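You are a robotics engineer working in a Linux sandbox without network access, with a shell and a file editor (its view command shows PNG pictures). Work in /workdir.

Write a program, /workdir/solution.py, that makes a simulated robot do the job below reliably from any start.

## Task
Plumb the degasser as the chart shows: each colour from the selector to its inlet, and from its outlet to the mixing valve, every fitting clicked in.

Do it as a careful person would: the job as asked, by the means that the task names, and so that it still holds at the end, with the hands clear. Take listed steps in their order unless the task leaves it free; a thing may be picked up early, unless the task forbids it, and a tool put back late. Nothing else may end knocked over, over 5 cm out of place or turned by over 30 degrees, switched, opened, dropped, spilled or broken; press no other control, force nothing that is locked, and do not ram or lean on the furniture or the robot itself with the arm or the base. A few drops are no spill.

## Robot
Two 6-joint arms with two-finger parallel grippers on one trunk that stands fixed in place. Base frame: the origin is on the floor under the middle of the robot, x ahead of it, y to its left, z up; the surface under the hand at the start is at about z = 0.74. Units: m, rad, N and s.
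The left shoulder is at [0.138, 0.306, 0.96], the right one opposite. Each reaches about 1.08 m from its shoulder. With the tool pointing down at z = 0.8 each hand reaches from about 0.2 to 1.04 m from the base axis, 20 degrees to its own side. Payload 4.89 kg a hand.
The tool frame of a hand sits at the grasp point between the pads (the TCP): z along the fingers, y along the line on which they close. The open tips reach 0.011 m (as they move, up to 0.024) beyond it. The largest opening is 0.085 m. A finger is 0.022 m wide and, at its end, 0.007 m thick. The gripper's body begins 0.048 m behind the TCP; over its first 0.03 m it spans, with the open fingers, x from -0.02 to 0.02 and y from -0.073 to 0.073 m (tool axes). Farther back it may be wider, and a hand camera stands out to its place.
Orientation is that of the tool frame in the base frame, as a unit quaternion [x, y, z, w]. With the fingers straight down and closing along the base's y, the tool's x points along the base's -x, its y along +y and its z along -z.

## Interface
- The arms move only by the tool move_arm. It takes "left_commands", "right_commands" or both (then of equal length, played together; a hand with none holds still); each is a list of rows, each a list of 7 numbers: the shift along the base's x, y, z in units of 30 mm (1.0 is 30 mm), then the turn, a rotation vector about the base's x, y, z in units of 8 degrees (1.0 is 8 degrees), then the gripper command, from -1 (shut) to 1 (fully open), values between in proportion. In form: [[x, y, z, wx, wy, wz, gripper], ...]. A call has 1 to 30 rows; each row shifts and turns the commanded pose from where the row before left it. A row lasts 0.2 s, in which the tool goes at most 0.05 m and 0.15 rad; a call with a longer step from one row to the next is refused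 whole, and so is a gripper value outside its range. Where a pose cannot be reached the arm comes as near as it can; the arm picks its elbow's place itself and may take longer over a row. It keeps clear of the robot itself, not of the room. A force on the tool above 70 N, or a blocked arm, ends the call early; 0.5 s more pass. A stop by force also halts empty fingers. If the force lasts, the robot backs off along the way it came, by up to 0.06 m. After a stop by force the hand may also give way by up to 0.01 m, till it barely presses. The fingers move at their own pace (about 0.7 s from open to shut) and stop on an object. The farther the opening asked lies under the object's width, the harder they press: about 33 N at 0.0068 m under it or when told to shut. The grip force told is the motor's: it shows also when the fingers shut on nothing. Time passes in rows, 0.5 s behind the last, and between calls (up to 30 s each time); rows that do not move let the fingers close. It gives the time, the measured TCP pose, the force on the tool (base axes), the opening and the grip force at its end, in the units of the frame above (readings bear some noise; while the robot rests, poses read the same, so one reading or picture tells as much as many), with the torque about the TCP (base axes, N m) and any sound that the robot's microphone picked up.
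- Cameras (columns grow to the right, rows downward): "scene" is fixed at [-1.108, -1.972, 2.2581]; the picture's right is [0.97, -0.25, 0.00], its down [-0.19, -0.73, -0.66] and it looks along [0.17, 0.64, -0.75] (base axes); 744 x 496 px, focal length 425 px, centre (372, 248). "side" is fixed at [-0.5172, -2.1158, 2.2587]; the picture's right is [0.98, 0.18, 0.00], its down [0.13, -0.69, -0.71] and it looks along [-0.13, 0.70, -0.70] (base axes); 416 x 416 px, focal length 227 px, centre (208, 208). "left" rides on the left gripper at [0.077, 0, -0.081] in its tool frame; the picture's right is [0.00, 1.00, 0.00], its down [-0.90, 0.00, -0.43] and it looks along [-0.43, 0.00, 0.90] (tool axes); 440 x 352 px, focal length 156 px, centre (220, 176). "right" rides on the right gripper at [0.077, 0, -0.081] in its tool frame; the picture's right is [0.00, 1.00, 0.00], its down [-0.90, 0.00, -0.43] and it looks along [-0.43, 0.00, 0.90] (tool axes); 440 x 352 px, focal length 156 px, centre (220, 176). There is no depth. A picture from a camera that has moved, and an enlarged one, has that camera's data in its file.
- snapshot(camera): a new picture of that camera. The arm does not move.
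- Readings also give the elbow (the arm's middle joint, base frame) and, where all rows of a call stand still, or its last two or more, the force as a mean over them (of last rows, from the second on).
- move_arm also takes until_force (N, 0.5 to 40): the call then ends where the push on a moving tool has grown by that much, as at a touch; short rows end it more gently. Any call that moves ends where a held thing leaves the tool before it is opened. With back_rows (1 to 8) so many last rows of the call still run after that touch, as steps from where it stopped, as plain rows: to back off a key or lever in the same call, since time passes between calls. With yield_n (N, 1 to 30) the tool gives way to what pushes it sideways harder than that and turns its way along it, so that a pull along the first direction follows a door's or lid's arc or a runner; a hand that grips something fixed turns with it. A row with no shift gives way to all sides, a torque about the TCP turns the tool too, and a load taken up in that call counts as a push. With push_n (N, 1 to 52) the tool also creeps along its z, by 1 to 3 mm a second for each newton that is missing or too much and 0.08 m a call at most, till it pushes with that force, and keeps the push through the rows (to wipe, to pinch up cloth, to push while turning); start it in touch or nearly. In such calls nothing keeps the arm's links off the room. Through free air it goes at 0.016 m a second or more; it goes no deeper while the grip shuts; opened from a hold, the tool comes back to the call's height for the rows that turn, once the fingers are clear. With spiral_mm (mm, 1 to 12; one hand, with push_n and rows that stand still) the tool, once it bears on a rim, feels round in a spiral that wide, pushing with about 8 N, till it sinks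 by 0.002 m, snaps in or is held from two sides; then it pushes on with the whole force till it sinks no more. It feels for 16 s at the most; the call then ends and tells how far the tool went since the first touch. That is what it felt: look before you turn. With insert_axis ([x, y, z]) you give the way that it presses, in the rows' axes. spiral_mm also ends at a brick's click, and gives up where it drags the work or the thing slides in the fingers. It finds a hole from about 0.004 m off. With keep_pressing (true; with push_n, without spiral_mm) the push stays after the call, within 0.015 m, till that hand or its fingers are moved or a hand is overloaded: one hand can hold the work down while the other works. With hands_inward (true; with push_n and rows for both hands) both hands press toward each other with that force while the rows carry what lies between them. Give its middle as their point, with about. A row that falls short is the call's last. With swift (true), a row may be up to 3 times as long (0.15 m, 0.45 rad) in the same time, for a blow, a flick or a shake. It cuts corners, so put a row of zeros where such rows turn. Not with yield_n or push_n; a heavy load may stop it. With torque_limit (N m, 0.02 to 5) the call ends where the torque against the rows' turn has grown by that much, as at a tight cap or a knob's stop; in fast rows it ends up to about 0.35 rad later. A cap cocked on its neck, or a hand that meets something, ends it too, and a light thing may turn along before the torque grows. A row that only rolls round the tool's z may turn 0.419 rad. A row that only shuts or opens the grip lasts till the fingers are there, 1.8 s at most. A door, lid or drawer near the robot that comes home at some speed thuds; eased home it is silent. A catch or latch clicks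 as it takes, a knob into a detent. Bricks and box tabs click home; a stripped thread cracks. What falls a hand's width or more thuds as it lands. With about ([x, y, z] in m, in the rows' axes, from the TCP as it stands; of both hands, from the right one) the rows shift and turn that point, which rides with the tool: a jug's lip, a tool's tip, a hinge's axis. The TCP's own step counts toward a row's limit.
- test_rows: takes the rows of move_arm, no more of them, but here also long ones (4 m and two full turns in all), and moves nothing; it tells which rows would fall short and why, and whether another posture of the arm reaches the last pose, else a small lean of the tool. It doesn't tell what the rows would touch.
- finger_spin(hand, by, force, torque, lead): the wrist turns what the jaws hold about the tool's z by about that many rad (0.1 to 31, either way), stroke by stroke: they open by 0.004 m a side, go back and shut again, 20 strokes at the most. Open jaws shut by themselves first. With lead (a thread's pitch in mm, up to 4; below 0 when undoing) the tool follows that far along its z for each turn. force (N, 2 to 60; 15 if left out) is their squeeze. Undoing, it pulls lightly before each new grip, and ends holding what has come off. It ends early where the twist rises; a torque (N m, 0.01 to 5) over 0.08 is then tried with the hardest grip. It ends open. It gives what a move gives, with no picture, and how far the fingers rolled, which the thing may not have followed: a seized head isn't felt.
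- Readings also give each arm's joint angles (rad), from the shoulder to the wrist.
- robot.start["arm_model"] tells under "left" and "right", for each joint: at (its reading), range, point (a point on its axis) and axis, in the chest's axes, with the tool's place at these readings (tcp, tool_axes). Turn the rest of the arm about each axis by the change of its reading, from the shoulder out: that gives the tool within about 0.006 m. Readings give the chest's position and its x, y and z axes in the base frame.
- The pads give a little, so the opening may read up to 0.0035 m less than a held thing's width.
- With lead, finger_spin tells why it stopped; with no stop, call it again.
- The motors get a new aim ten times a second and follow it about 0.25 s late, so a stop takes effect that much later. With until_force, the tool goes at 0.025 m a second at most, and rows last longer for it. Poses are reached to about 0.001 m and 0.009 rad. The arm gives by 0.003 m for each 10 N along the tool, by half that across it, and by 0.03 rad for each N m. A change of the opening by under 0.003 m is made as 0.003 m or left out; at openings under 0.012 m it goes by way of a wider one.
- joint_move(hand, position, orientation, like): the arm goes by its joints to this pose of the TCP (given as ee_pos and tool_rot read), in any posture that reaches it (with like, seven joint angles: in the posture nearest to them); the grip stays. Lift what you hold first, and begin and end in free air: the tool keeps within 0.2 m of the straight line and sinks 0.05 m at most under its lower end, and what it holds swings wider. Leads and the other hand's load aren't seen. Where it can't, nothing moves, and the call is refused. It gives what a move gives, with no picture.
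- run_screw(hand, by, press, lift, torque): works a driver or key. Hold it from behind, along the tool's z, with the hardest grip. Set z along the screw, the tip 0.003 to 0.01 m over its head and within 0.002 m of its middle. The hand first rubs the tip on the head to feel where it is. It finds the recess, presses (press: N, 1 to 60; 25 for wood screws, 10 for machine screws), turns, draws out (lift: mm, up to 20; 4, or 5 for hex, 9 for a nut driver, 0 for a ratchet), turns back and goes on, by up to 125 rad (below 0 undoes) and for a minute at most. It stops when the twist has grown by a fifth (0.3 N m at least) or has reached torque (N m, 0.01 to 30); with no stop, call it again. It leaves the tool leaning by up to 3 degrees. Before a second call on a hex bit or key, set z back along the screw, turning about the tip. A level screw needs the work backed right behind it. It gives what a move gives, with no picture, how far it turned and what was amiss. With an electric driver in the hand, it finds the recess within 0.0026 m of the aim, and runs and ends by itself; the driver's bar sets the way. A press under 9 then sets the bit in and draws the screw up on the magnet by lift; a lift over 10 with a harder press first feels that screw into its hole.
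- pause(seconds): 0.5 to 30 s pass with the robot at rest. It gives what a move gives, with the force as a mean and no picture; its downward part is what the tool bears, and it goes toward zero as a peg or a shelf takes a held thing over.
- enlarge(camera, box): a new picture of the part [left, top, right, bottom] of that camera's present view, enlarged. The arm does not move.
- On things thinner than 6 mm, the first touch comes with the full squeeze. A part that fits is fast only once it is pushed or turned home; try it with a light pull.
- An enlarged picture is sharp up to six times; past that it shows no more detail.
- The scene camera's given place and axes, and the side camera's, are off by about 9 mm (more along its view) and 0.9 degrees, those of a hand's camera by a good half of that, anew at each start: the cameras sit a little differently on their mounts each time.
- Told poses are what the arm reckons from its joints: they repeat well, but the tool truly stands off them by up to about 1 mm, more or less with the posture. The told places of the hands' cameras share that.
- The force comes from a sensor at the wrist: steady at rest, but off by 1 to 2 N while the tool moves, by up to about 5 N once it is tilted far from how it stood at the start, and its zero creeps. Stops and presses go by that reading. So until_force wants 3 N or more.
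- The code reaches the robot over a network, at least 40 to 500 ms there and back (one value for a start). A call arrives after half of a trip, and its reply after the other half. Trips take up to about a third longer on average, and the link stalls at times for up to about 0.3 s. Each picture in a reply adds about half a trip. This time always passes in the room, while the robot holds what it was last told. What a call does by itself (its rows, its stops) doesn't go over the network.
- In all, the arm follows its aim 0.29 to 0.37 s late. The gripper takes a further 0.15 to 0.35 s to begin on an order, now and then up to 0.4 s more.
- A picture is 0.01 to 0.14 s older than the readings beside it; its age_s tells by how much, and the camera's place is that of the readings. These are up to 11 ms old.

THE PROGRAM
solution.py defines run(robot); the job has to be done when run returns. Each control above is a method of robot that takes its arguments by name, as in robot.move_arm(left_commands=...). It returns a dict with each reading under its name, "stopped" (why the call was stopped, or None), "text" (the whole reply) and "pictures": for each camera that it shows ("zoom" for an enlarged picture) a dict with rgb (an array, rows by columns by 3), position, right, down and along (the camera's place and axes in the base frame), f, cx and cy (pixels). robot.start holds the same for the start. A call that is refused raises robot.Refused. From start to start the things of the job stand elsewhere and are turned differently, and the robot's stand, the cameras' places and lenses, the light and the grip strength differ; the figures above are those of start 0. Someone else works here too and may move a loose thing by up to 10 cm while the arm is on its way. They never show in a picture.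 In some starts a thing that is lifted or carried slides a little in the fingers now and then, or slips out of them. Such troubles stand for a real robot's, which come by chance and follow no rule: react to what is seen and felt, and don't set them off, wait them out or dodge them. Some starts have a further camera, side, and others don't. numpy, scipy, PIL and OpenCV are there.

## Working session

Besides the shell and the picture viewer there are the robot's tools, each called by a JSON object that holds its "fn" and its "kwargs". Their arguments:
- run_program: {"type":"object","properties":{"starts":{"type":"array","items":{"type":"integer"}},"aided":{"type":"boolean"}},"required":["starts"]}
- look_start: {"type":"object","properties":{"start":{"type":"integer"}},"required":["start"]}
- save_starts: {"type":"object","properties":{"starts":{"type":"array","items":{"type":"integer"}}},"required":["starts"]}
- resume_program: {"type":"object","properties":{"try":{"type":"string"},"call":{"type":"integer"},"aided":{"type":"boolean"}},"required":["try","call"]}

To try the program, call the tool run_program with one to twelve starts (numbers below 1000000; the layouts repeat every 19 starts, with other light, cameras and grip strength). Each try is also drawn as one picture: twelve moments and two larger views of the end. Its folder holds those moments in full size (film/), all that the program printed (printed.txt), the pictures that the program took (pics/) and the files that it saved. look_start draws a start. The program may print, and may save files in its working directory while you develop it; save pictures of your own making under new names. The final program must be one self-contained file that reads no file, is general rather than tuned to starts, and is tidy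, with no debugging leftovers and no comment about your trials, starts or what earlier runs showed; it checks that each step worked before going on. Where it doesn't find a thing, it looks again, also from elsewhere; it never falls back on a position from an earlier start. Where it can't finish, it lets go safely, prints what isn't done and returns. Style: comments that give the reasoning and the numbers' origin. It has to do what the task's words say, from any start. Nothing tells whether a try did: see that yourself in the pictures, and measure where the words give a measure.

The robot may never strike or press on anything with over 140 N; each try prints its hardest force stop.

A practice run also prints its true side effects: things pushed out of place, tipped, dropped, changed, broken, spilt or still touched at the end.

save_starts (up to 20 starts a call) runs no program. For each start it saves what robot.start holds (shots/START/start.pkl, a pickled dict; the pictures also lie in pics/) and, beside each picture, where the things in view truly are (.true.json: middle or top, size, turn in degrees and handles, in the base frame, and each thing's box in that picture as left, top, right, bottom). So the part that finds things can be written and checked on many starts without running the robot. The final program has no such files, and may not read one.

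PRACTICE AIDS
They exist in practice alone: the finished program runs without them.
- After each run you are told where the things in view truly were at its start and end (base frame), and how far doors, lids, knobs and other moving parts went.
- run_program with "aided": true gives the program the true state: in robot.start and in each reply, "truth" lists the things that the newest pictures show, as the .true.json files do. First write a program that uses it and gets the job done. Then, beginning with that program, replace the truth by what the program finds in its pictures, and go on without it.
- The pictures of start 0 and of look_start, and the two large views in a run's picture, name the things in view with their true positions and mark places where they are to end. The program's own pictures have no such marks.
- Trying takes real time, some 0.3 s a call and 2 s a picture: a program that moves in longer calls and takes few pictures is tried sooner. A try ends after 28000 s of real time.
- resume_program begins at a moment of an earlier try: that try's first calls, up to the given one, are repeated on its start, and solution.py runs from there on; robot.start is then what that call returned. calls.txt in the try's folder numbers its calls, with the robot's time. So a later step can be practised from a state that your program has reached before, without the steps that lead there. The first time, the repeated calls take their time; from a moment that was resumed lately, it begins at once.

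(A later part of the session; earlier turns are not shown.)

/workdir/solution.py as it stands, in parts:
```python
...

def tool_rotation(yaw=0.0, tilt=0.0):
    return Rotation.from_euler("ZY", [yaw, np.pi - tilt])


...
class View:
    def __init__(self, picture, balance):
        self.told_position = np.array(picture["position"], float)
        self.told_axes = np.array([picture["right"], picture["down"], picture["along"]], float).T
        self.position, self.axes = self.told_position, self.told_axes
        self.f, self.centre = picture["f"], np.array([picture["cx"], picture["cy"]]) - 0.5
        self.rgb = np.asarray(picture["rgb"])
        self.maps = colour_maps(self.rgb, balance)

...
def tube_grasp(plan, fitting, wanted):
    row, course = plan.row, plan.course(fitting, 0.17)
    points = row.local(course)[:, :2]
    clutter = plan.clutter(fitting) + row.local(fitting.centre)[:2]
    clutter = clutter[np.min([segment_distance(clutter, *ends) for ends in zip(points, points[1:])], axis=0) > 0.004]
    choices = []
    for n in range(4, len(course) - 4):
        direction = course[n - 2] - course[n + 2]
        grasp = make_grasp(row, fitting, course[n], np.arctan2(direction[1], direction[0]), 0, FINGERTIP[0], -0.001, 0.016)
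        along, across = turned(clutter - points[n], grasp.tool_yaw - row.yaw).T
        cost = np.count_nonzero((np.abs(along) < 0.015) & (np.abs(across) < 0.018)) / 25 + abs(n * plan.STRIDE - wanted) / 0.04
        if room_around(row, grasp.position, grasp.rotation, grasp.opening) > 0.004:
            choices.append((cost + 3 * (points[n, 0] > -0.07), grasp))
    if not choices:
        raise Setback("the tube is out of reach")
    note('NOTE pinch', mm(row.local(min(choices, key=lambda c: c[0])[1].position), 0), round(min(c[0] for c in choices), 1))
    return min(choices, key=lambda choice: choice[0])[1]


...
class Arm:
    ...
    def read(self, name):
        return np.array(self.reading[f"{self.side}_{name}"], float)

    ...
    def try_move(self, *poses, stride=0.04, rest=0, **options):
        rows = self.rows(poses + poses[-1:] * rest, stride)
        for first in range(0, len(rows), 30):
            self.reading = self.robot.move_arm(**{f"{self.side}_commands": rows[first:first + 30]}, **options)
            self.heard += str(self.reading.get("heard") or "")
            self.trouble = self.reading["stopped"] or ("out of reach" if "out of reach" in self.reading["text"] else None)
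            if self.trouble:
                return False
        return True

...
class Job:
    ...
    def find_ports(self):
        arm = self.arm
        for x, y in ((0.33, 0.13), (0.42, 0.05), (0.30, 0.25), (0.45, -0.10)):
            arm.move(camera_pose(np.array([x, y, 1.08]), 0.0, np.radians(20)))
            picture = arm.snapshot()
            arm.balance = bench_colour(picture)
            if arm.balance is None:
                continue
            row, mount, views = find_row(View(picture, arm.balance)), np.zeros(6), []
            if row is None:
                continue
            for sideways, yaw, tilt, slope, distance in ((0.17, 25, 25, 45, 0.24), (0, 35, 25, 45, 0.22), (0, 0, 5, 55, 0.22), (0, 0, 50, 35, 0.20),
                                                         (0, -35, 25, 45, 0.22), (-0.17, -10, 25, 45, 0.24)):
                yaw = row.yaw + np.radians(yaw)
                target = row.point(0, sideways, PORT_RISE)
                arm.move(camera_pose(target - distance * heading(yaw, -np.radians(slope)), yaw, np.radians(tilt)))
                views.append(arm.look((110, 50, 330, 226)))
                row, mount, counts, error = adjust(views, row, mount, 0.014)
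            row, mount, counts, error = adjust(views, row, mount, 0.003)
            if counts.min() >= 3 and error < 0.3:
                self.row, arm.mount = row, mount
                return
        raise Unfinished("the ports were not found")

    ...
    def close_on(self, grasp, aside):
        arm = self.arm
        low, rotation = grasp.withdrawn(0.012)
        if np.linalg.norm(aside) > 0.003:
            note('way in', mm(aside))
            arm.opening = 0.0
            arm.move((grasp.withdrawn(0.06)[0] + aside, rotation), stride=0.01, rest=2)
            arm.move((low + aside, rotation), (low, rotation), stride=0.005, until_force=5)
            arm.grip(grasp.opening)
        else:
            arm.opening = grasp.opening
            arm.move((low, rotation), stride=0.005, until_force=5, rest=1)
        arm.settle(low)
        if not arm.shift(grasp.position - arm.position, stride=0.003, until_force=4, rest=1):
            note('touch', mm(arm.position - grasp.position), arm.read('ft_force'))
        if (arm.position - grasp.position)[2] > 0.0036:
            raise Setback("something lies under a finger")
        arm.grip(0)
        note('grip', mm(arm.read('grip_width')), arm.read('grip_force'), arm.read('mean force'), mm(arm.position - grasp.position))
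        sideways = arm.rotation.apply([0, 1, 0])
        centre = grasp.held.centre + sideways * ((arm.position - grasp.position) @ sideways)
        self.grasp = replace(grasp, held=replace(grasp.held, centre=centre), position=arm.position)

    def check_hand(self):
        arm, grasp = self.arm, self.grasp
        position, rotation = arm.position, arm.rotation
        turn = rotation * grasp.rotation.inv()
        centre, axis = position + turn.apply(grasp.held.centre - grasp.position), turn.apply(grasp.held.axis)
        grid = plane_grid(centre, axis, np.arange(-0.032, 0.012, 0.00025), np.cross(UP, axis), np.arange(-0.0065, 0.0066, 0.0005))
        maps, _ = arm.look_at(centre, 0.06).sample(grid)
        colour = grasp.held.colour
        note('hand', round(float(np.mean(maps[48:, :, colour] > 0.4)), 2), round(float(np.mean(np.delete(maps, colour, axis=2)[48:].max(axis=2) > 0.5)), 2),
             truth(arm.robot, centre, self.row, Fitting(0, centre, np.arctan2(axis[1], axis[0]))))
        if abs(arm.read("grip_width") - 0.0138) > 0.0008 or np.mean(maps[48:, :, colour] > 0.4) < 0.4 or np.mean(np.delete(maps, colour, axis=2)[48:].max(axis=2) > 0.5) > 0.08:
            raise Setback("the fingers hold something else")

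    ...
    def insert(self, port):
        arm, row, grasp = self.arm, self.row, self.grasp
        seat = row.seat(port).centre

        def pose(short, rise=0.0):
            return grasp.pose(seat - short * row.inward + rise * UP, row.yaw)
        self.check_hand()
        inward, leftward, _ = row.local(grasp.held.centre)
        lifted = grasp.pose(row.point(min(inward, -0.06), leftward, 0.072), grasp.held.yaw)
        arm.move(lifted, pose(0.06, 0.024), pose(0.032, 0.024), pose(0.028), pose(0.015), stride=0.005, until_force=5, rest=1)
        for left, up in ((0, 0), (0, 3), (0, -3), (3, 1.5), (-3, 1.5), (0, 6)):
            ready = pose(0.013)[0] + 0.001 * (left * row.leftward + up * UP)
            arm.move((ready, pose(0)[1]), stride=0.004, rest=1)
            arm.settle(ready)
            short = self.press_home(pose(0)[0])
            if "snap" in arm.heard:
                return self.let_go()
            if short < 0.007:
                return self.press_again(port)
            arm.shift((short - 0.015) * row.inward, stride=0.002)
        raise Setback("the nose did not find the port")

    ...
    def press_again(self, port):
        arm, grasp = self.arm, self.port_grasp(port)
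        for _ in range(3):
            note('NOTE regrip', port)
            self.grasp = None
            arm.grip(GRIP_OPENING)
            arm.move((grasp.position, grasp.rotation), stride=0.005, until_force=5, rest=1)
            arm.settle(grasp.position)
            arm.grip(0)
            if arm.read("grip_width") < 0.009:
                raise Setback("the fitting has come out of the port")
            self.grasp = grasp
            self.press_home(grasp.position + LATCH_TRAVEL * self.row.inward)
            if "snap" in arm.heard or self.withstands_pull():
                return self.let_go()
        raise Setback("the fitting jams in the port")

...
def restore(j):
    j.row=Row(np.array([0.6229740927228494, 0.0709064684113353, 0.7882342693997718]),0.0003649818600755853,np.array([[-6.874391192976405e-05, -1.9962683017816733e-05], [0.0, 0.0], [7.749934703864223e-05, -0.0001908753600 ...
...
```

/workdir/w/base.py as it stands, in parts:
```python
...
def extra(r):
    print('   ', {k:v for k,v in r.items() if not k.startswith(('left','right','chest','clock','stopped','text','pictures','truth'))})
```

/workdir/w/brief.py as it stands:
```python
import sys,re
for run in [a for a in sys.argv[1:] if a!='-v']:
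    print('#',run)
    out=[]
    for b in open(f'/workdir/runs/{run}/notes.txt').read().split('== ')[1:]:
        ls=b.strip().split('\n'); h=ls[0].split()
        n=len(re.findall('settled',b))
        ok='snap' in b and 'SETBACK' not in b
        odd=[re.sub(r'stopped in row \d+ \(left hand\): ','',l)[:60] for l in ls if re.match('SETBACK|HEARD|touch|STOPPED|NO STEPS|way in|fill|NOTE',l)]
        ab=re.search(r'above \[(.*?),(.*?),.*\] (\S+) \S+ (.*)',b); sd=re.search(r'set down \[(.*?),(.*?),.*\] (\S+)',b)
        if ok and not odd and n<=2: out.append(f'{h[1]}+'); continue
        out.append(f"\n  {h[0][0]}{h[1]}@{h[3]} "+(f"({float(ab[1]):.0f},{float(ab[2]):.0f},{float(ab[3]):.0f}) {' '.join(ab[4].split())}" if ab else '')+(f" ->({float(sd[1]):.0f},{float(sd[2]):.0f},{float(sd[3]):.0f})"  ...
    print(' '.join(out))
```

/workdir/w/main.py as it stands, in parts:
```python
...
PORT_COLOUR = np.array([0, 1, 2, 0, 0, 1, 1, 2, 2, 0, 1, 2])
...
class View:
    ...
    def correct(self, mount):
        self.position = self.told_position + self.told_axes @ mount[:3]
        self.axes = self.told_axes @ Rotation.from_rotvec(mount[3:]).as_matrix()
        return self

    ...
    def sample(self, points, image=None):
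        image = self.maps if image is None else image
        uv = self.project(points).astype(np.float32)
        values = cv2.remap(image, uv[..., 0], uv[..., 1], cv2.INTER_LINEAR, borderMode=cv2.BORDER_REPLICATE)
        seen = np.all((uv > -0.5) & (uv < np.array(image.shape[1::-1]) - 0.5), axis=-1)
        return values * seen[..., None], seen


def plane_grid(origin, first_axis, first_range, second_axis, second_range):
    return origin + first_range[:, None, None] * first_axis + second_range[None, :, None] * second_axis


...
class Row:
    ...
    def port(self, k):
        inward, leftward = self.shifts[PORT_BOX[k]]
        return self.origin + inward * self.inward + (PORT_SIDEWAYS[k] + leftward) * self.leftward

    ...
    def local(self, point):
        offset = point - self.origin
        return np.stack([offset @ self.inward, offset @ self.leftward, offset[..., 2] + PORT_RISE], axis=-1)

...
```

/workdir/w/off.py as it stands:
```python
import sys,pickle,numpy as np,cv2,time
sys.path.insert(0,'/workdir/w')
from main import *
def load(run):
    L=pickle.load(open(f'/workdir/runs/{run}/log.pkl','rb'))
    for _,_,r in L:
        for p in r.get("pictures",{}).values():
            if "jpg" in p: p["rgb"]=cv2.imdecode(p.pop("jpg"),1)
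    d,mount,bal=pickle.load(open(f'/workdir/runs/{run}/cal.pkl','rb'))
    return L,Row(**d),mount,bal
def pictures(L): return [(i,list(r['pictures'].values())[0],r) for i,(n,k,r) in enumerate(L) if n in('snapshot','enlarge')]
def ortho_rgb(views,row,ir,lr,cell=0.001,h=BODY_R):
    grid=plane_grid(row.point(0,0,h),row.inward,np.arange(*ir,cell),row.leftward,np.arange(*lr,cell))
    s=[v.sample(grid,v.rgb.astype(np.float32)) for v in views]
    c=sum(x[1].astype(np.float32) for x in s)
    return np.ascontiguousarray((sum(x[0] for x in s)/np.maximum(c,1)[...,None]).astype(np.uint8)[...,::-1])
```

View /tmp/a.png

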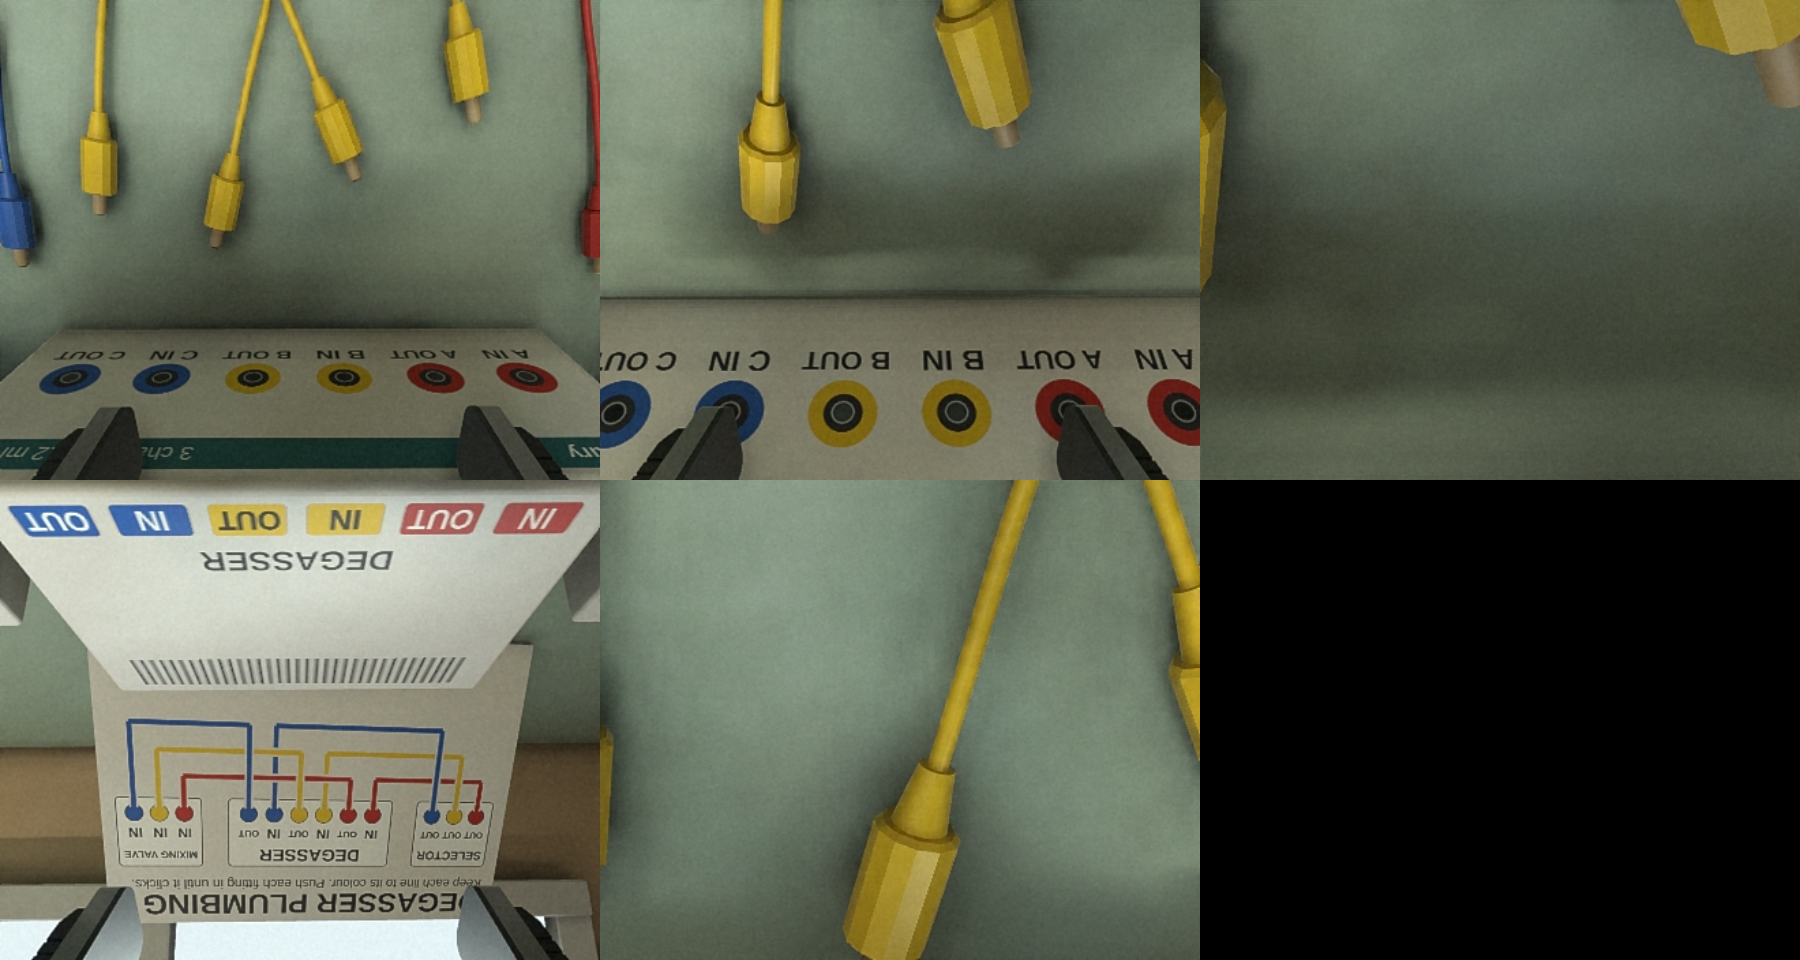

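```bash
cd /workdir/w; cat > d11.py <<'E'
from off import *
L,row,mount,bal=load('019_start3')
for (i,p,r),k in zip(pictures(L)[1:],(1,5,6,1,5,6)):
    v=View(p,bal).correct(mount)
    cell=0.0005
    depths=np.arange(0.018,0.032,cell)
    maps,_=v.sample(plane_grid(row.port(k),-row.inward,depths,row.leftward,np.arange(-0.011,0.0111,cell)))
    w=np.count_nonzero(maps[...,PORT_COLOUR[k]]>0.45,axis=1)
    print(i,k,w.tolist(),depths[w*cell>0.0115].max())
E
python3 d11.py
python3 - <<'E'
# any fitting that jumped while the hand was empty and high?
from off import *
import glob
for d in sorted(glob.glob('/workdir/runs/01[48]_start*')):
    L=pickle.load(open(d+'/log.pkl','rb'))
    prev=None
    for i,(n,k,r) in enumerate(L):
        T=r.get('truth')
        if not T or 'left_ee_pos' not in r: continue
        cur={}
        for j,t in enumerate(T):
            if 'centre' in t: cur.setdefault(t['name'],[]).append(np.array(t['centre']))
        high=r['left_ee_pos'][2]>0.88 and r['left_grip_width']>0.018
        if prev and prev[1] and high:
            for name in cur:
                if len(cur[name])==len(prev[0].get(name,[])):
                    m=max(min(np.linalg.norm(a-b) for b in prev[0][name]) for a in cur[name])
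                    if m>0.008: print(d[-12:],i,name,round(m,3))
        prev=(cur,high)
    if d.endswith('start3'): print(sorted({t['name'] for _,_,r in L for t in r.get('truth',[])}))
E
```

```text
3 1 [28, 28, 28, 28, 28, 28, 28, 28, 28, 28, 28, 28, 28, 28, 28, 28, 28, 26, 24, 18, 18, 17, 16, 16, 16, 16, 16, 15, 14] 0.027000000000000007
5 5 [28, 28, 28, 28, 28, 28, 27, 25, 23, 19, 17, 17, 17, 17, 16, 16, 15, 15, 15, 15, 14, 14, 13, 13, 13, 12, 12, 11, 9] 0.021500000000000002
7 6 [29, 29, 29, 29, 28, 29, 27, 27, 24, 20, 18, 17, 17, 17, 17, 16, 15, 15, 15, 15, 15, 14, 14, 13, 13, 13, 13, 12, 11] 0.022000000000000002
48 1 [28, 28, 28, 28, 28, 28, 28, 26, 24, 20, 18, 18, 17, 16, 16, 16, 16, 15, 15, 15, 14, 14, 14, 13, 13, 13, 12, 12, 11] 0.022000000000000002
50 5 [28, 28, 28, 28, 28, 28, 27, 24, 21, 18, 18, 17, 17, 16, 16, 16, 16, 15, 15, 14, 14, 14, 13, 13, 13, 12, 12, 11, 7] 0.021500000000000002
52 6 [29, 29, 29, 29, 29, 29, 28, 27, 26, 21, 19, 17, 17, 17, 17, 17, 15, 15, 15, 15, 15, 15, 14, 13, 13, 13, 13, 13, 11] 0.022000000000000002
/014_start11 542 red tube 0.058
/014_start11 542 red fitting 0.008
/014_start11 542 yellow tube 0.114
/014_start11 542 yellow fitting 0.189
/014_start11 545 red tube 0.081
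/014_start11 545 yellow tube 0.161
/014_start11 545 yellow fitting 0.136
['blue fitting', 'blue tube', 'red fitting', 'red tube', 'yellow fitting', 'yellow tube']
```

```bash
cd /workdir/w; python3 brief.py 014_start11 | tail -22 | cut -c1-170; python3 - <<'E'
from off import *
L,row,mount,bal=load('014_start11')
for i in range(530,547):
    n,k,r=L[i]
    if n=='move_arm': print(i,np.round(row.local(np.array(r['left_ee_pos']))*1000),r['left_grip_width'],r['left_ft_force'],r.get('heard'),[np.round(row.local(np.array(t['centre']))*1000).tolist() for t in r['truth'] if t['name']=='yellow fitting'])
E
```

```text
  p1@141 (-18,72,-70) light touch [-2.9, 0.7, 3.9] [0.6 0.2 0.8]; SETBACK the fingers shut on nothing | 
  a1@158 (-18,72,-70) light ->(-105,54,-26)  | 
  p3@177 (-14,174,48) light SETBACK the fingers shut on nothing | 
  p3@193 (-15,176,47) light SETBACK the fingers shut on nothing | 
  p3@207 (-15,176,47) light SETBACK the fingers shut on nothing | 
  a4@224 (-124,-240,-7) crowded light ->(-148,-257,-5) way in [4.0, -8.0, 0.0] | 11+ 10+ 8+ 
  p3@331 (-15,178,47) light SETBACK the fingers shut on nothing | 
  p3@346 (-16,181,42) light SETBACK the fingers shut on nothing | 
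  p3@360 (-16,182,44) light SETBACK the fingers shut on nothing | 
  p3@374 (-16,183,44) light SETBACK the fingers shut on nothing | 
  a3@387 (-16,185,42) light SETBACK the fingers shut on nothing | 
  p3@401 (-16,186,42) light SETBACK the fingers shut on nothing | 
  a3@418 (-16,187,44) light SETBACK the fingers shut on nothing | 
  p3@435 (-16,188,45) light SETBACK the fingers shut on nothing | 
  p1@452 (-103,47,-67) crowded light ->(-134,41,-26) way in [4.0, 4.0, 0.0] | 
  p1@473 (-126,37,-68) crowded light ->(-134,43,-26) way in [-4.0, -4.0, -0.0] | 
  p1@494 (-132,42,-60) crowded light ->(-134,43,-26)  | 
  p3@509 (-16,190,44) light SETBACK the fingers shut on nothing | 
  p1@526 (-131,40,-63) crowded light ->(-134,40,-26)  | 
  p3@545 (-12,195,59) light HEARD thud 545; touch [-3.5, -0.9, 3.7] [ 0.6 -1.   2.1]; SETBACK the fingers shut on nothing | 
  p1@561 (-59,139,0) crowded light ->(-105,151,0) way in [-4.0, 8.0, 0.0] | 
  p3@582 (-13,196,56) light touch [-2.3, -1.2, 2.2] [-0.1 -1.4  1.4]; SETBACK the fingers shut on nothing |
530 [-132.   43.   40.] 0.0208 [-0.5, 0.2, 0.5] None [[-131.0, 39.0, 7.0], [-10.0, 18.0, 48.0], [-10.0, -20.0, 48.0], [-10.0, -227.0, 48.0]]
531 [-133.   43.   41.] 0.0208 [-0.1, 0.3, 0.2] None [[-131.0, 39.0, 7.0], [-10.0, 18.0, 48.0], [-10.0, -20.0, 48.0], [-10.0, -227.0, 48.0]]
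532 [-132.   43.   41.] 0.0208 [-0.4, 0.7, 0.3] None [[-131.0, 39.0, 7.0], [-10.0, 18.0, 48.0], [-10.0, -20.0, 48.0], [-10.0, -227.0, 48.0]]
533 [-132.   43.   41.] 0.0208 [-0.4, 0.4, 0.4] None [[-131.0, 39.0, 7.0], [-10.0, 18.0, 48.0], [-10.0, -20.0, 48.0], [-10.0, -227.0, 48.0]]
534 [-133.   43.   41.] 0.0208 [-0.5, 0.7, 0.2] None [[-131.0, 39.0, 7.0], [-10.0, 18.0, 48.0], [-10.0, -20.0, 48.0], [-10.0, -227.0, 48.0]]
535 [-132.   42.   29.] 0.0208 [-0.6, 0.2, 0.6] None [[-131.0, 39.0, 7.0], [-10.0, 18.0, 48.0], [-10.0, -20.0, 48.0], [-10.0, -227.0, 48.0]]
536 [-132.   42.   29.] 0.014 [-0.9, 0.1, 0.7] None [[-130.0, 39.0, 7.0], [-10.0, 18.0, 48.0], [-10.0, -20.0, 48.0], [-10.0, -227.0, 48.0]]
537 [-137.   41.   37.] 0.014 [-0.4, 0.3, 0.9] None [[-134.0, 39.0, 15.0], [-10.0, 18.0, 48.0], [-10.0, -20.0, 48.0], [-10.0, -227.0, 48.0]]
538 [-137.   41.   30.] 0.014 [-0.3, 0.1, 0.6] None [[-133.0, 39.0, 8.0], [-10.0, 18.0, 48.0], [-10.0, -20.0, 48.0], [-10.0, -227.0, 48.0]]
539 [-137.   41.   30.] 0.0212 [-0.3, 0.0, 0.9] None [[-133.0, 39.0, 7.0], [-10.0, 18.0, 48.0], [-10.0, -20.0, 48.0], [-10.0, -227.0, 48.0]]
540 [-143.   44.   82.] 0.0212 [-0.3, 0.3, 0.1] None [[-139.0, 42.0, 59.0], [-10.0, 18.0, 48.0], [-10.0, -20.0, 48.0], [-10.0, -227.0, 48.0]]
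541 [-153.   48.  160.] 0.0212 [-0.3, -0.3, 0.2] None [[-149.0, 47.0, 137.0], [-10.0, 18.0, 48.0], [-10.0, -20.0, 48.0], [-10.0, -227.0, 48.0]]
542 [-113.    0.  339.] 0.0212 [-0.7, 0.5, -0.6] None [[-112.0, -0.0, 316.0], [-10.0, 18.0, 48.0], [-10.0, -20.0, 48.0], [-10.0, -227.0, 48.0]]
545 [ 69. 202. 159.] 0.0204 [-0.8, -0.2, 0.0] thud [[-59.0, 139.0, 10.0], [-10.0, 18.0, 48.0], [-10.0, -20.0, 48.0], [-10.0, -227.0, 48.0]]
```

```bash
cd /workdir/w; cp main.py main_v3b.py; cat > main.py <<'EOF'
"""Plumbs the degasser: six tubes, twelve push-in fittings.

The left arm does the work, guided by its own camera; the right arm is parked out of the way.
First the coloured rings round the ports are located from several sides, which also tells how the
camera sits on its mount. Then one round repeats: survey the bench, choose the next tube end, look
at it closely, grip it and push it into its port until it clicks. Since a plugged tube hangs over
the bench, ends that it would bury are laid aside first. Each round begins with a new picture, so
whatever has slipped or been moved is found again. At the end every port is inspected.

Units are metres, radians and newtons; a lean is in degrees.
"""
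from collections import Counter
from dataclasses import dataclass, replace
from itertools import islice, product

import cv2
import numpy as np
from scipy import ndimage
from scipy.optimize import least_squares
from scipy.spatial.transform import Rotation

UP = np.array([0.0, 0.0, 1.0])

# The ports from left to right, as the chart and the labels give them. Channels A, B and C are red,
# yellow and blue, which are colours 0, 1 and 2 throughout. Each line is one tube of the chart.
PORT_NAMES = ("selector A", "selector B", "selector C", "degasser A IN", "degasser A OUT", "degasser B IN",
              "degasser B OUT", "degasser C IN", "degasser C OUT", "mixing valve A", "mixing valve B", "mixing valve C")
PORTS = range(12)
PORT_BOX = np.array([0, 0, 0, 1, 1, 1, 1, 1, 1, 2, 2, 2])
PORT_COLOUR = np.array([0, 1, 2, 0, 0, 1, 1, 2, 2, 0, 1, 2])
LINES = ((0, 3), (1, 5), (2, 7), (4, 9), (6, 10), (8, 11))
OTHER_PORT = {a: b for line in LINES for a, b in (line, line[::-1])}
# Tubes that lie near their ports go first. The two outermost ones have to cross the others, which
# is easiest when those are plugged and no loose end can be dragged along.
USUAL_ORDER = (5, 6, 0, 1, 3, 11, 10, 8, 7, 2, 4, 9)

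# Sizes of the equipment, measured in close-up pictures. Where it stands is found anew each time.
BENCH_Z = 0.74  # from the robot's description; only a first guess for the search
PORT_RISE = 0.048  # of the ports above the bench
PORT_SIDEWAYS = np.array([0.262, 0.226, 0.190, 0.095, 0.057, 0.019, -0.019, -0.057, -0.095, -0.190, -0.226, -0.262])
RING_INNER, RING_OUTER = 0.0065, 0.0115  # radii of the coloured ring round a port
BOX_HEIGHT = 0.10
WALL = 0.515  # to the left of the middle of the ports
BODY_R, BODY_HALF = 0.007, 0.011  # a fitting's coloured body: radius and half its length
FITTING_HALF = 0.021  # from the body's middle to the tip of the nose, or to the end of the tapered tail
LATCH_TRAVEL = 0.0045  # a fitting that only rests against the latch stands out by this much more
TUBE_R, TUBE_LENGTH = 0.0016, 0.42
# Body, tail and the first straight bit of tube, each as (place along the axis, radius) pairs.
FITTING_PARTS = (((-BODY_HALF, 0.006), (-0.010, BODY_R), (0.010, BODY_R), (BODY_HALF, 0.006)),
                 ((-FITTING_HALF, 0.003), (-BODY_HALF, 0.0045)),
                 ((-0.046, TUBE_R), (-FITTING_HALF, TUBE_R)))

# From the robot's description and its arm model.
CAMERA = np.array([0.077, 0.0, -0.081])  # in the tool frame
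FINGERTIP = np.array([0.011, 0.007, 0.024])  # half width, thickness, and reach past the TCP when shut
FULL_OPENING = 0.085
SHOULDER = np.array([0.06, 0.42, 0.96])  # on the left arm's first axis, level with its second
AXIAL_STIFFNESS, SIDE_STIFFNESS = 3600, 7000  # N/m of the arm against a port, along it and across it

GRIP_OPENING = 0.021  # 3.5 mm of play on each side of a body, yet slim enough to pass between tubes
# A grip: the tool's lean, how far the fingertips' rear corner is behind the body's middle, and how
# high that corner is above the bench. Leaning by 11 degrees and holding the rear of the body keeps
# fingers, gripper and camera clear of the box when the fitting is home.
LOW_GRIP = (11, 0.015, 0.0008)
HIGH_GRIP = (11, 0.015, 0.0035)  # passes over a tube that lies beside the body
PORT_GRIP = (11, 0.015, 0.0008 + PORT_RISE - BODY_R)  # the low grip on a fitting that is in a port
# For moving a fitting on the bench only: the steeper leans reach close to the boxes.
SHIFTING_GRIPS = ((8, 0.010, 0.0036), (0, 0.011, 0.0036), (20, 0.008, 0.0036), (30, 0.006, 0.0036))

# Camera places for a survey: to the left of the middle of the ports, and back from them. From the
# first, all ports and the whole bench are in view and the fingers hide none of it.
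VIEWPOINTS = ((0.0, 0.19), (0.15, 0.16), (-0.15, 0.16), (0.0, 0.10), (0.0, 0.30))
MOST_ROUNDS = 72  # six for each fitting


class Setback(Exception):
    """A step did not work; the job can go on after another look."""


class Unfinished(Exception):
    """The job cannot be completed."""


# ---------------------------------------------------------------- geometry

def heading(yaw, pitch=0.0):
    return np.array([np.cos(yaw) * np.cos(pitch), np.sin(yaw) * np.cos(pitch), np.sin(pitch)])


def tool_rotation(yaw=0.0, tilt=0.0):
    """Fingers down and closing across the heading `yaw`, their tips tilted forward along it."""
    return Rotation.from_euler("ZY", [yaw, np.pi - tilt])


def camera_pose(position, yaw, tilt):
    """The tool pose that puts the hand camera at this position."""
    rotation = tool_rotation(yaw, tilt)
    return position - rotation.apply(CAMERA), rotation


def wrapped(angle):
    return (angle + np.pi) % (2 * np.pi) - np.pi


def turned(offsets, yaw):
    """Flat offsets as (along, across) the heading `yaw`."""
    return offsets[..., :2] @ np.array([heading(yaw)[:2], heading(yaw + np.pi / 2)[:2]]).T


def segment_distance(points, start, end):
    share = np.clip((points - start) @ (end - start) / ((end - start) @ (end - start) + 1e-12), 0, 1)
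    return np.linalg.norm(points - start - share[..., None] * (end - start), axis=-1)


def plane_grid(origin, first_axis, first_range, second_axis, second_range):
    return origin + first_range[:, None, None] * first_axis + second_range[None, :, None] * second_axis


# ---------------------------------------------------------------- pictures

def colour_maps(rgb, balance):
    """How red, yellow and blue each pixel is: 0 for the bench, about 1 for the plastic's own colour.

    Channel differences over brightness do not change in shadow; the 12 keeps dark noise out. Yellow
    also has more red than green, so its share is taken off the red map.
    """
    r, g, b = cv2.split(cv2.GaussianBlur(rgb.astype(np.float32), (0, 0), 0.6) / np.float32(balance))
    total = r + g + b + 12
    red_green, green_blue = (r - g) / total, (g - b) / total
    red = (red_green - 0.48 * np.maximum(green_blue, 0)) / 0.36
    return np.clip(np.dstack([red, green_blue / 0.22, -green_blue / 0.22]), 0, 1.2)


class View:
    """A picture with its camera and its colour maps."""

    def __init__(self, picture, balance):
        self.told_position = np.array(picture["position"], float)
        self.told_axes = np.array([picture["right"], picture["down"], picture["along"]], float).T
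        self.position, self.axes = self.told_position, self.told_axes
        self.f = picture["f"]
        self.centre = np.array([picture["cx"], picture["cy"]]) - 0.5  # array indices count pixel middles
        self.rgb = np.asarray(picture["rgb"])
        self.maps = colour_maps(self.rgb, balance)

    def correct(self, mount):
        """Allows for the camera's shift and turn on its mount, six numbers in its own axes."""
        self.position = self.told_position + self.told_axes @ mount[:3]
        self.axes = self.told_axes @ Rotation.from_rotvec(mount[3:]).as_matrix()
        return self

    def project(self, points):
        local = (points - self.position) @ self.axes
        return self.centre + self.f * local[..., :2] / np.maximum(local[..., 2:], 1e-3)

    def pixels_per_metre(self, point):
        return self.f / ((point - self.position) @ self.axes[:, 2])

    def sample(self, points, image=None):
        """The colour maps (or `image`) at a grid of points in space, and which of these are in view."""
        image = self.maps if image is None else image
        uv = self.project(points).astype(np.float32)
        values = cv2.remap(image, uv[..., 0], uv[..., 1], cv2.INTER_LINEAR, borderMode=cv2.BORDER_REPLICATE)
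        seen = np.all((uv > -0.5) & (uv < np.array(image.shape[1::-1]) - 0.5), axis=-1)
        return values * seen[..., None], seen


def bench_colour(picture):
    """The colour of the near part of the bench. Dividing by it removes the cast of light and camera."""
    view = View(picture, (1, 1, 1))
    grid = plane_grid(UP * BENCH_Z, heading(0), np.arange(0.35, 0.52, 0.004),
                      heading(np.pi / 2), np.arange(-0.3, 0.4, 0.004))
    rgb, seen = view.sample(grid, view.rgb.astype(np.float32))
    rgb = rgb[seen & (rgb.max(axis=-1) < 240)]
    return np.median(rgb / (rgb[:, 1:2] + 1), axis=0) if len(rgb) > 200 else None


# ---------------------------------------------------------------- the ports

@dataclass
class Row:
    """The row of ports. Its own coordinates are: into the boxes, to the left, and above the bench."""
    origin: np.ndarray  # midway between the degasser's ports
    yaw: float
    shifts: np.ndarray  # how far each box stands off its place in the row, inward and leftward

    @property
    def inward(self):
        return heading(self.yaw)

    @property
    def leftward(self):
        return heading(self.yaw + np.pi / 2)

    def point(self, inward, leftward, height):
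        return self.origin + inward * self.inward + leftward * self.leftward + (height - PORT_RISE) * UP

    def local(self, point):
        offset = point - self.origin
        return np.stack([offset @ self.inward, offset @ self.leftward, offset[..., 2] + PORT_RISE], axis=-1)

    def port(self, k):
        inward, leftward = self.shifts[PORT_BOX[k]]
        return self.point(inward, PORT_SIDEWAYS[k] + leftward, PORT_RISE)

    def seat(self, k):
        """A fitting as it sits in port k: its body touches the face."""
        return Fitting(PORT_COLOUR[k], self.port(k) - BODY_HALF * self.inward, self.yaw, port=k)


def find_row(view):
    """A rough place of the row, or None: where twelve spots of the right colours lie in a line.

    Colour between or beside the boxes counts against a place. The three scales allow for a wrong
    guess of the height.
    """
    cell = 0.003
    xs, ys, z = np.arange(0.35, 1.0, cell), np.arange(-0.6, 0.8, cell), BENCH_Z + PORT_RISE
    maps, _ = view.sample(plane_grid(UP * z, heading(0), xs, heading(np.pi / 2), ys))
    maps = cv2.GaussianBlur(maps, (0, 0), 0.005 / cell)
    strongest = maps.max(axis=2)

    def beside(image, sideways, yaw):
        return np.roll(image, -np.round(sideways * heading(yaw + np.pi / 2)[:2] / cell).astype(int), axis=(0, 1))

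    best_score, best_row = 0.1, None
    for yaw, scale in product(np.radians(np.arange(-15, 15.1, 1.5)), (0.97, 1.0, 1.03)):
        score = sum(np.minimum(beside(maps[..., PORT_COLOUR[k]], PORT_SIDEWAYS[k] * scale, yaw), 0.5) for k in PORTS) / 12
        score -= sum(beside(strongest, gap, yaw) for gap in (-0.31, -0.142, 0.142, 0.31)) / 8
        i, j = np.unravel_index(score.argmax(), score.shape)
        if score[i, j] > best_score:
            best_score, best_row = score[i, j], Row(np.array([xs[i], ys[j], z]), yaw, np.zeros((3, 2)))
    return best_row


def find_ring(view, row, k, reach):
    """The pixel of port k, or None. The face is laid flat and a ring is sought within `reach`."""
    cell = 0.0005
    span = np.arange(-32, 33) * cell
    radius = np.hypot(*np.meshgrid(span, span))
    template = cv2.GaussianBlur(((radius > RING_INNER) & (radius < RING_OUTER)).astype(np.float32), (0, 0), 2)
    steps = int(reach / cell)
    span = np.arange(-32 - steps, 33 + steps) * cell
    maps, seen = view.sample(plane_grid(row.port(k), UP, span, row.leftward, span))
    match = cv2.matchTemplate(np.ascontiguousarray(maps[..., PORT_COLOUR[k]]), template, cv2.TM_CCOEFF_NORMED)
    i, j = np.unravel_index(match.argmax(), match.shape)
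    if match[i, j] < 0.6 or min(i, j) == 0 or max(i, j) == 2 * steps or not seen[i:i + 65, j:j + 65].all():
        return None

    def vertex(before, top, after):
        return 0.5 * (after - before) / (2 * top - before - after + 1e-9)

    up, left = i + vertex(*match[i - 1:i + 2, j]) - steps, j + vertex(*match[i, j - 1:j + 2]) - steps
    return view.project(row.port(k) + cell * (up * UP + left * row.leftward))


def adjust(views, row, mount, reach):
    """Fits the row and the camera's mount together to the rings in all views.

    Returns both, the number of rings seen on each box, and the median error in pixels. The weak
    priors are the mount's stated error (some 6 mm and 0.7 degrees), boxes that stand in line to
    5 mm, and the bench's height to 10 mm.
    """
    sightings = []
    for view in views:
        rings = {k: find_ring(view.correct(mount), row, k, reach) for k in PORTS}
        rings = {k: pixel for k, pixel in rings.items() if pixel is not None}
        if rings:
            sightings.append((view, list(rings), np.array(list(rings.values()))))
    pixel_noise = 0.3

    def unpack(q):
        return Row(q[6:9], q[9], np.array([q[10:12], (0, 0), q[12:14]])), q[:6]

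    def residuals(q):
        new_row, new_mount = unpack(q)
        ports = np.array([new_row.port(k) for k in PORTS])
        errors = [(view.correct(new_mount).project(ports[ks]) - pixels).ravel() / pixel_noise
                  for view, ks, pixels in sightings]
        priors = [q[:3] / 0.006, q[3:6] / 0.012, q[10:] / 0.005, [(q[8] - BENCH_Z - PORT_RISE) / 0.01]]
        return np.concatenate(errors + priors)

    guess = np.r_[mount, row.origin, row.yaw, row.shifts[0], row.shifts[2]]
    found = least_squares(residuals, guess, loss="soft_l1", x_scale=0.001)
    counts = np.bincount(np.array([PORT_BOX[k] for _, ks, _ in sightings for k in ks], int), minlength=3)
    return *unpack(found.x), counts, pixel_noise * float(np.median(np.abs(found.fun)))


def body_depth(view, row, k):
    """How far the body of the fitting in port k reaches out from the face; 0 if there is none.

    The body is 14 mm wide and the tail 9 mm, so the body ends where the colour narrows to 11.5 mm.
    """
    cell = 0.0005
    depths = np.arange(0.012, 0.034, cell)
    maps, _ = view.sample(plane_grid(row.port(k), -row.inward, depths, row.leftward, np.arange(-0.011, 0.0111, cell)))
    wide = np.count_nonzero(maps[..., PORT_COLOUR[k]] > 0.45, axis=1) * cell > 0.0115
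    wide = ndimage.binary_opening(wide, np.ones(9))  # a tube that crosses is shorter than nine cells
    return depths[wide].max() if wide[depths < 0.02].any() else 0.0


# ---------------------------------------------------------------- fittings and tubes

@dataclass
class Fitting:
    colour: int
    centre: np.ndarray  # of the body
    yaw: float  # the way the nose points
    pitch: float = 0.0
    port: int | None = None  # where it is plugged in

    @property
    def axis(self):
        return heading(self.yaw, self.pitch)

    @property
    def tail(self):
        return self.centre - FITTING_HALF * self.axis


def outline_distance(view, centre, axis, pixels):
    """How far pixels lie outside the outline of a fitting in this pose, in metres; negative inside."""
    side = np.cross(UP, axis)
    side /= np.linalg.norm(side)
    angles = np.linspace(0, 2 * np.pi, 16, endpoint=False)[:, None]
    rim = np.cos(angles) * side + np.sin(angles) * np.cross(axis, side)
    nearest = np.inf
    for part in FITTING_PARTS:
        points = view.project(np.vstack([centre + along * axis + radius * rim for along, radius in part]))
        hull = points[cv2.convexHull(points.astype(np.float32), clockwise=False, returnPoints=False).ravel()]
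        edges = np.roll(hull, -1, axis=0) - hull
        normals = edges[:, ::-1] * [1, -1] / (np.linalg.norm(edges, axis=1, keepdims=True) + 1e-9)
        nearest = np.minimum(nearest, (pixels @ normals.T - np.sum(hull * normals, axis=1)).max(axis=1))
    return nearest / view.pixels_per_metre(centre)


def outline_masks(view, fitting):
    """How much each pixel has the fitting's colour, and which pixels another colour hides."""
    # Shine runs along the body as a pale stripe; closing with a 4 mm bar across it fills that in.
    reach = int(0.002 * view.pixels_per_metre(fitting.centre)) + 1
    along = view.project(fitting.centre) - view.project(fitting.tail)
    across = np.round(reach * along[::-1] * [1, -1] / np.linalg.norm(along)).astype(int)
    bar = cv2.line(np.zeros((2 * reach + 1,) * 2, np.uint8), (reach - across).tolist(), (reach + across).tolist(), 1)
    own = cv2.morphologyEx(view.maps[..., fitting.colour], cv2.MORPH_CLOSE, bar)
    return np.clip((own - 0.25) / 0.4, 0, 1), np.delete(view.maps, fitting.colour, axis=2).max(axis=2) > 0.45


def fit_outline(views, guess, spread):
    """Refines a fitting's pose until its outline matches its colour in the views.

    `spread` tells how far place, yaw and pitch may stray from the guess. Three passes use an ever
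    narrower band of pixels round the outline and an ever sharper edge.
    """
    masks = [outline_masks(view, guess) for view in views]
    prior = pose = np.r_[guess.centre, guess.yaw, guess.pitch]
    unit = np.array([0.001, 0.001, 0.001, 0.05, 0.05])  # changes that move the outline by about 1 mm
    for band, soft in ((0.009, 0.0008), (0.004, 0.0004), (0.002, 0.0002)):
        centre, axis = pose[:3], heading(*pose[3:])
        patches = []
        for view, (own, hidden) in zip(views, masks):
            step = max(1, int(soft * view.pixels_per_metre(centre)))
            rows, cols = np.mgrid[0:own.shape[0]:step, 0:own.shape[1]:step]
            pixels = np.c_[cols.ravel(), rows.ravel()][~hidden[rows, cols].ravel()]
            middle, end = view.project(np.array([centre, centre - 0.032 * axis]))
            pixels = pixels[(pixels - end) @ (middle - end) > 0]  # farther back the tube bends away
            pixels = pixels[np.abs(outline_distance(view, centre, axis, pixels)) < band]
            if len(pixels) < 50:
                return guess
            patches.append((view, pixels, own[pixels[:, 1], pixels[:, 0]]))
        weight = 0.03 * np.sqrt(sum(len(pixels) for _, pixels, _ in patches))

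        def residuals(steps):
            q = pose + (steps - 1) * unit
            errors = [0.5 - 0.5 * np.tanh(outline_distance(view, q[:3], heading(*q[3:]), pixels) / (1.5 * soft)) - seen
                      for view, pixels, seen in patches]
            return np.concatenate(errors + [weight * (q - prior) / spread])

        found = least_squares(residuals, np.ones(5), diff_step=0.02, max_nfev=15, xtol=1e-3, ftol=1e-4)
        pose = pose + (found.x - 1) * unit
    return Fitting(guess.colour, pose[:3], pose[3], pose[4])


class Plan:
    """Colour maps of pictures, laid flat at the height of a lying fitting, one cell to the millimetre."""
    CELL = 0.001
    STRIDE = 0.005  # of the search along a tube

    def __init__(self, views, row, inward_range, leftward_range):
        self.views, self.row = views, row
        self.corner = np.array([inward_range[0], leftward_range[0]])
        grid = plane_grid(row.point(0, 0, BODY_R), row.inward, np.arange(*inward_range, self.CELL),
                          row.leftward, np.arange(*leftward_range, self.CELL))
        samples = [view.sample(grid) for view in views]
        cover = sum(seen.astype(np.float32) for _, seen in samples)
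        self.maps = sum(values for values, _ in samples) / np.maximum(cover, 1)[..., None]

    def cell(self, point):
        """Where a point shows in the plan; a raised one is shifted along the line of sight."""
        eye, point = self.row.local(self.views[0].position), self.row.local(point)
        flat = eye + (point - eye) * (eye[2] - BODY_R) / (eye[2] - point[2])
        return (flat[:2] - self.corner) / self.CELL

    def point(self, cell):
        return self.row.point(*(self.corner + np.asarray(cell) * self.CELL), BODY_R)

    def fittings(self, colour, seated):
        """The loose fittings of a colour, the surest first.

        Round each thick spot of the colour a template is tried in all turns: body and tail should be
        coloured, the bench beside and ahead of them should not. Another colour may be a tube lying
        on top, so it counts in part. A perfect match scores 1.
        """
        own = np.minimum(self.maps[..., colour], 0.8) / 0.8
        other = np.minimum(np.delete(self.maps, colour, axis=2).max(axis=2), 0.8) / 0.8
        filled = np.minimum(own + 0.6 * other, 1)
        thick = cv2.GaussianBlur(own, (0, 0), 4)  # a 3 mm tube fades under this blur, a body does not
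        peaks = np.argwhere((thick > 0.5) & (thick == ndimage.maximum_filter(thick, 9)))
        along, across = (a.ravel() for a in np.mgrid[-31:18:2, -12:13:2])
        body = (np.abs(along) <= 10) & (np.abs(across) <= 6)
        tail = (along < -11) & (np.abs(across) <= np.where(along > -20, 2, 0))
        ahead = along > 13
        beside = ~ahead & (np.abs(across) >= np.where(along >= -13, 10, 7))
        turns = np.radians(np.arange(-180, 180, 5))[:, None, None]
        shifts = np.mgrid[-8:9:2, -8:9:2].reshape(2, 1, -1, 1)
        offsets = shifts + np.array([along * np.cos(turns) - across * np.sin(turns),
                                     along * np.sin(turns) + across * np.cos(turns)])
        found = []
        for peak in peaks[np.argsort(-thick[tuple(peaks.T)])][:30]:
            cells = np.round(offsets + peak.reshape(2, 1, 1, 1)).astype(int)
            cells = tuple(np.clip(c, 0, n - 1) for c, n in zip(cells, own.shape))
            inside, outside = filled[cells], own[cells]
            score = (0.7 * inside[..., body].mean(-1) + 0.3 * inside[..., tail].mean(-1)
                     - 0.6 * outside[..., ahead].mean(-1) - 0.8 * outside[..., beside].mean(-1))
            turn, shift = np.unravel_index(score.argmax(), score.shape)
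            centre = self.point(peak + shifts[:, 0, shift, 0])
            past_the_edge = self.row.local(centre)[0] < -0.31  # the floor has colours of its own
            found.append((score.max() - 0.2 * past_the_edge, Fitting(colour, centre, self.row.yaw + turns[turn, 0, 0])))
        plugs = [self.point(self.cell(self.row.seat(k).centre)) for k in seated]
        kept = []
        for score, fitting in sorted(found, key=lambda candidate: -candidate[0]):
            if (score > 0.45 and all(np.linalg.norm(fitting.centre - plug) > 0.022 for plug in plugs)
                    and all(np.linalg.norm(fitting.centre - surer.centre) > 0.012 for surer in kept)):
                kept.append(fitting)
        return kept

    def clutter(self, fitting):
        """Offsets from a fitting to every coloured cell but those of itself and its first 9 cm of tube."""
        cells = np.argwhere(self.maps.max(axis=2) > 0.45)
        colours = self.maps[tuple(cells.T)].argmax(axis=1)
        offsets = (cells - self.cell(fitting.centre)) * self.CELL
        along, across = turned(offsets, fitting.yaw - self.row.yaw).T
        half_width = np.where(along > -0.016, 0.010, 0.007 + 0.25 * np.maximum(-0.025 - along, 0))
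        own = (colours == fitting.colour) & (np.abs(across) < half_width) & (-0.11 < along) & (along < 0.016)
        nose = (colours < 2) & (np.abs(across) < 0.006) & (np.abs(along - 0.017) < 0.009)  # tan reads as red or yellow
        return offsets[~own & ~nose]

    def crowded(self, fitting):
        """Whether anything lies where the open fingers come down round this fitting."""
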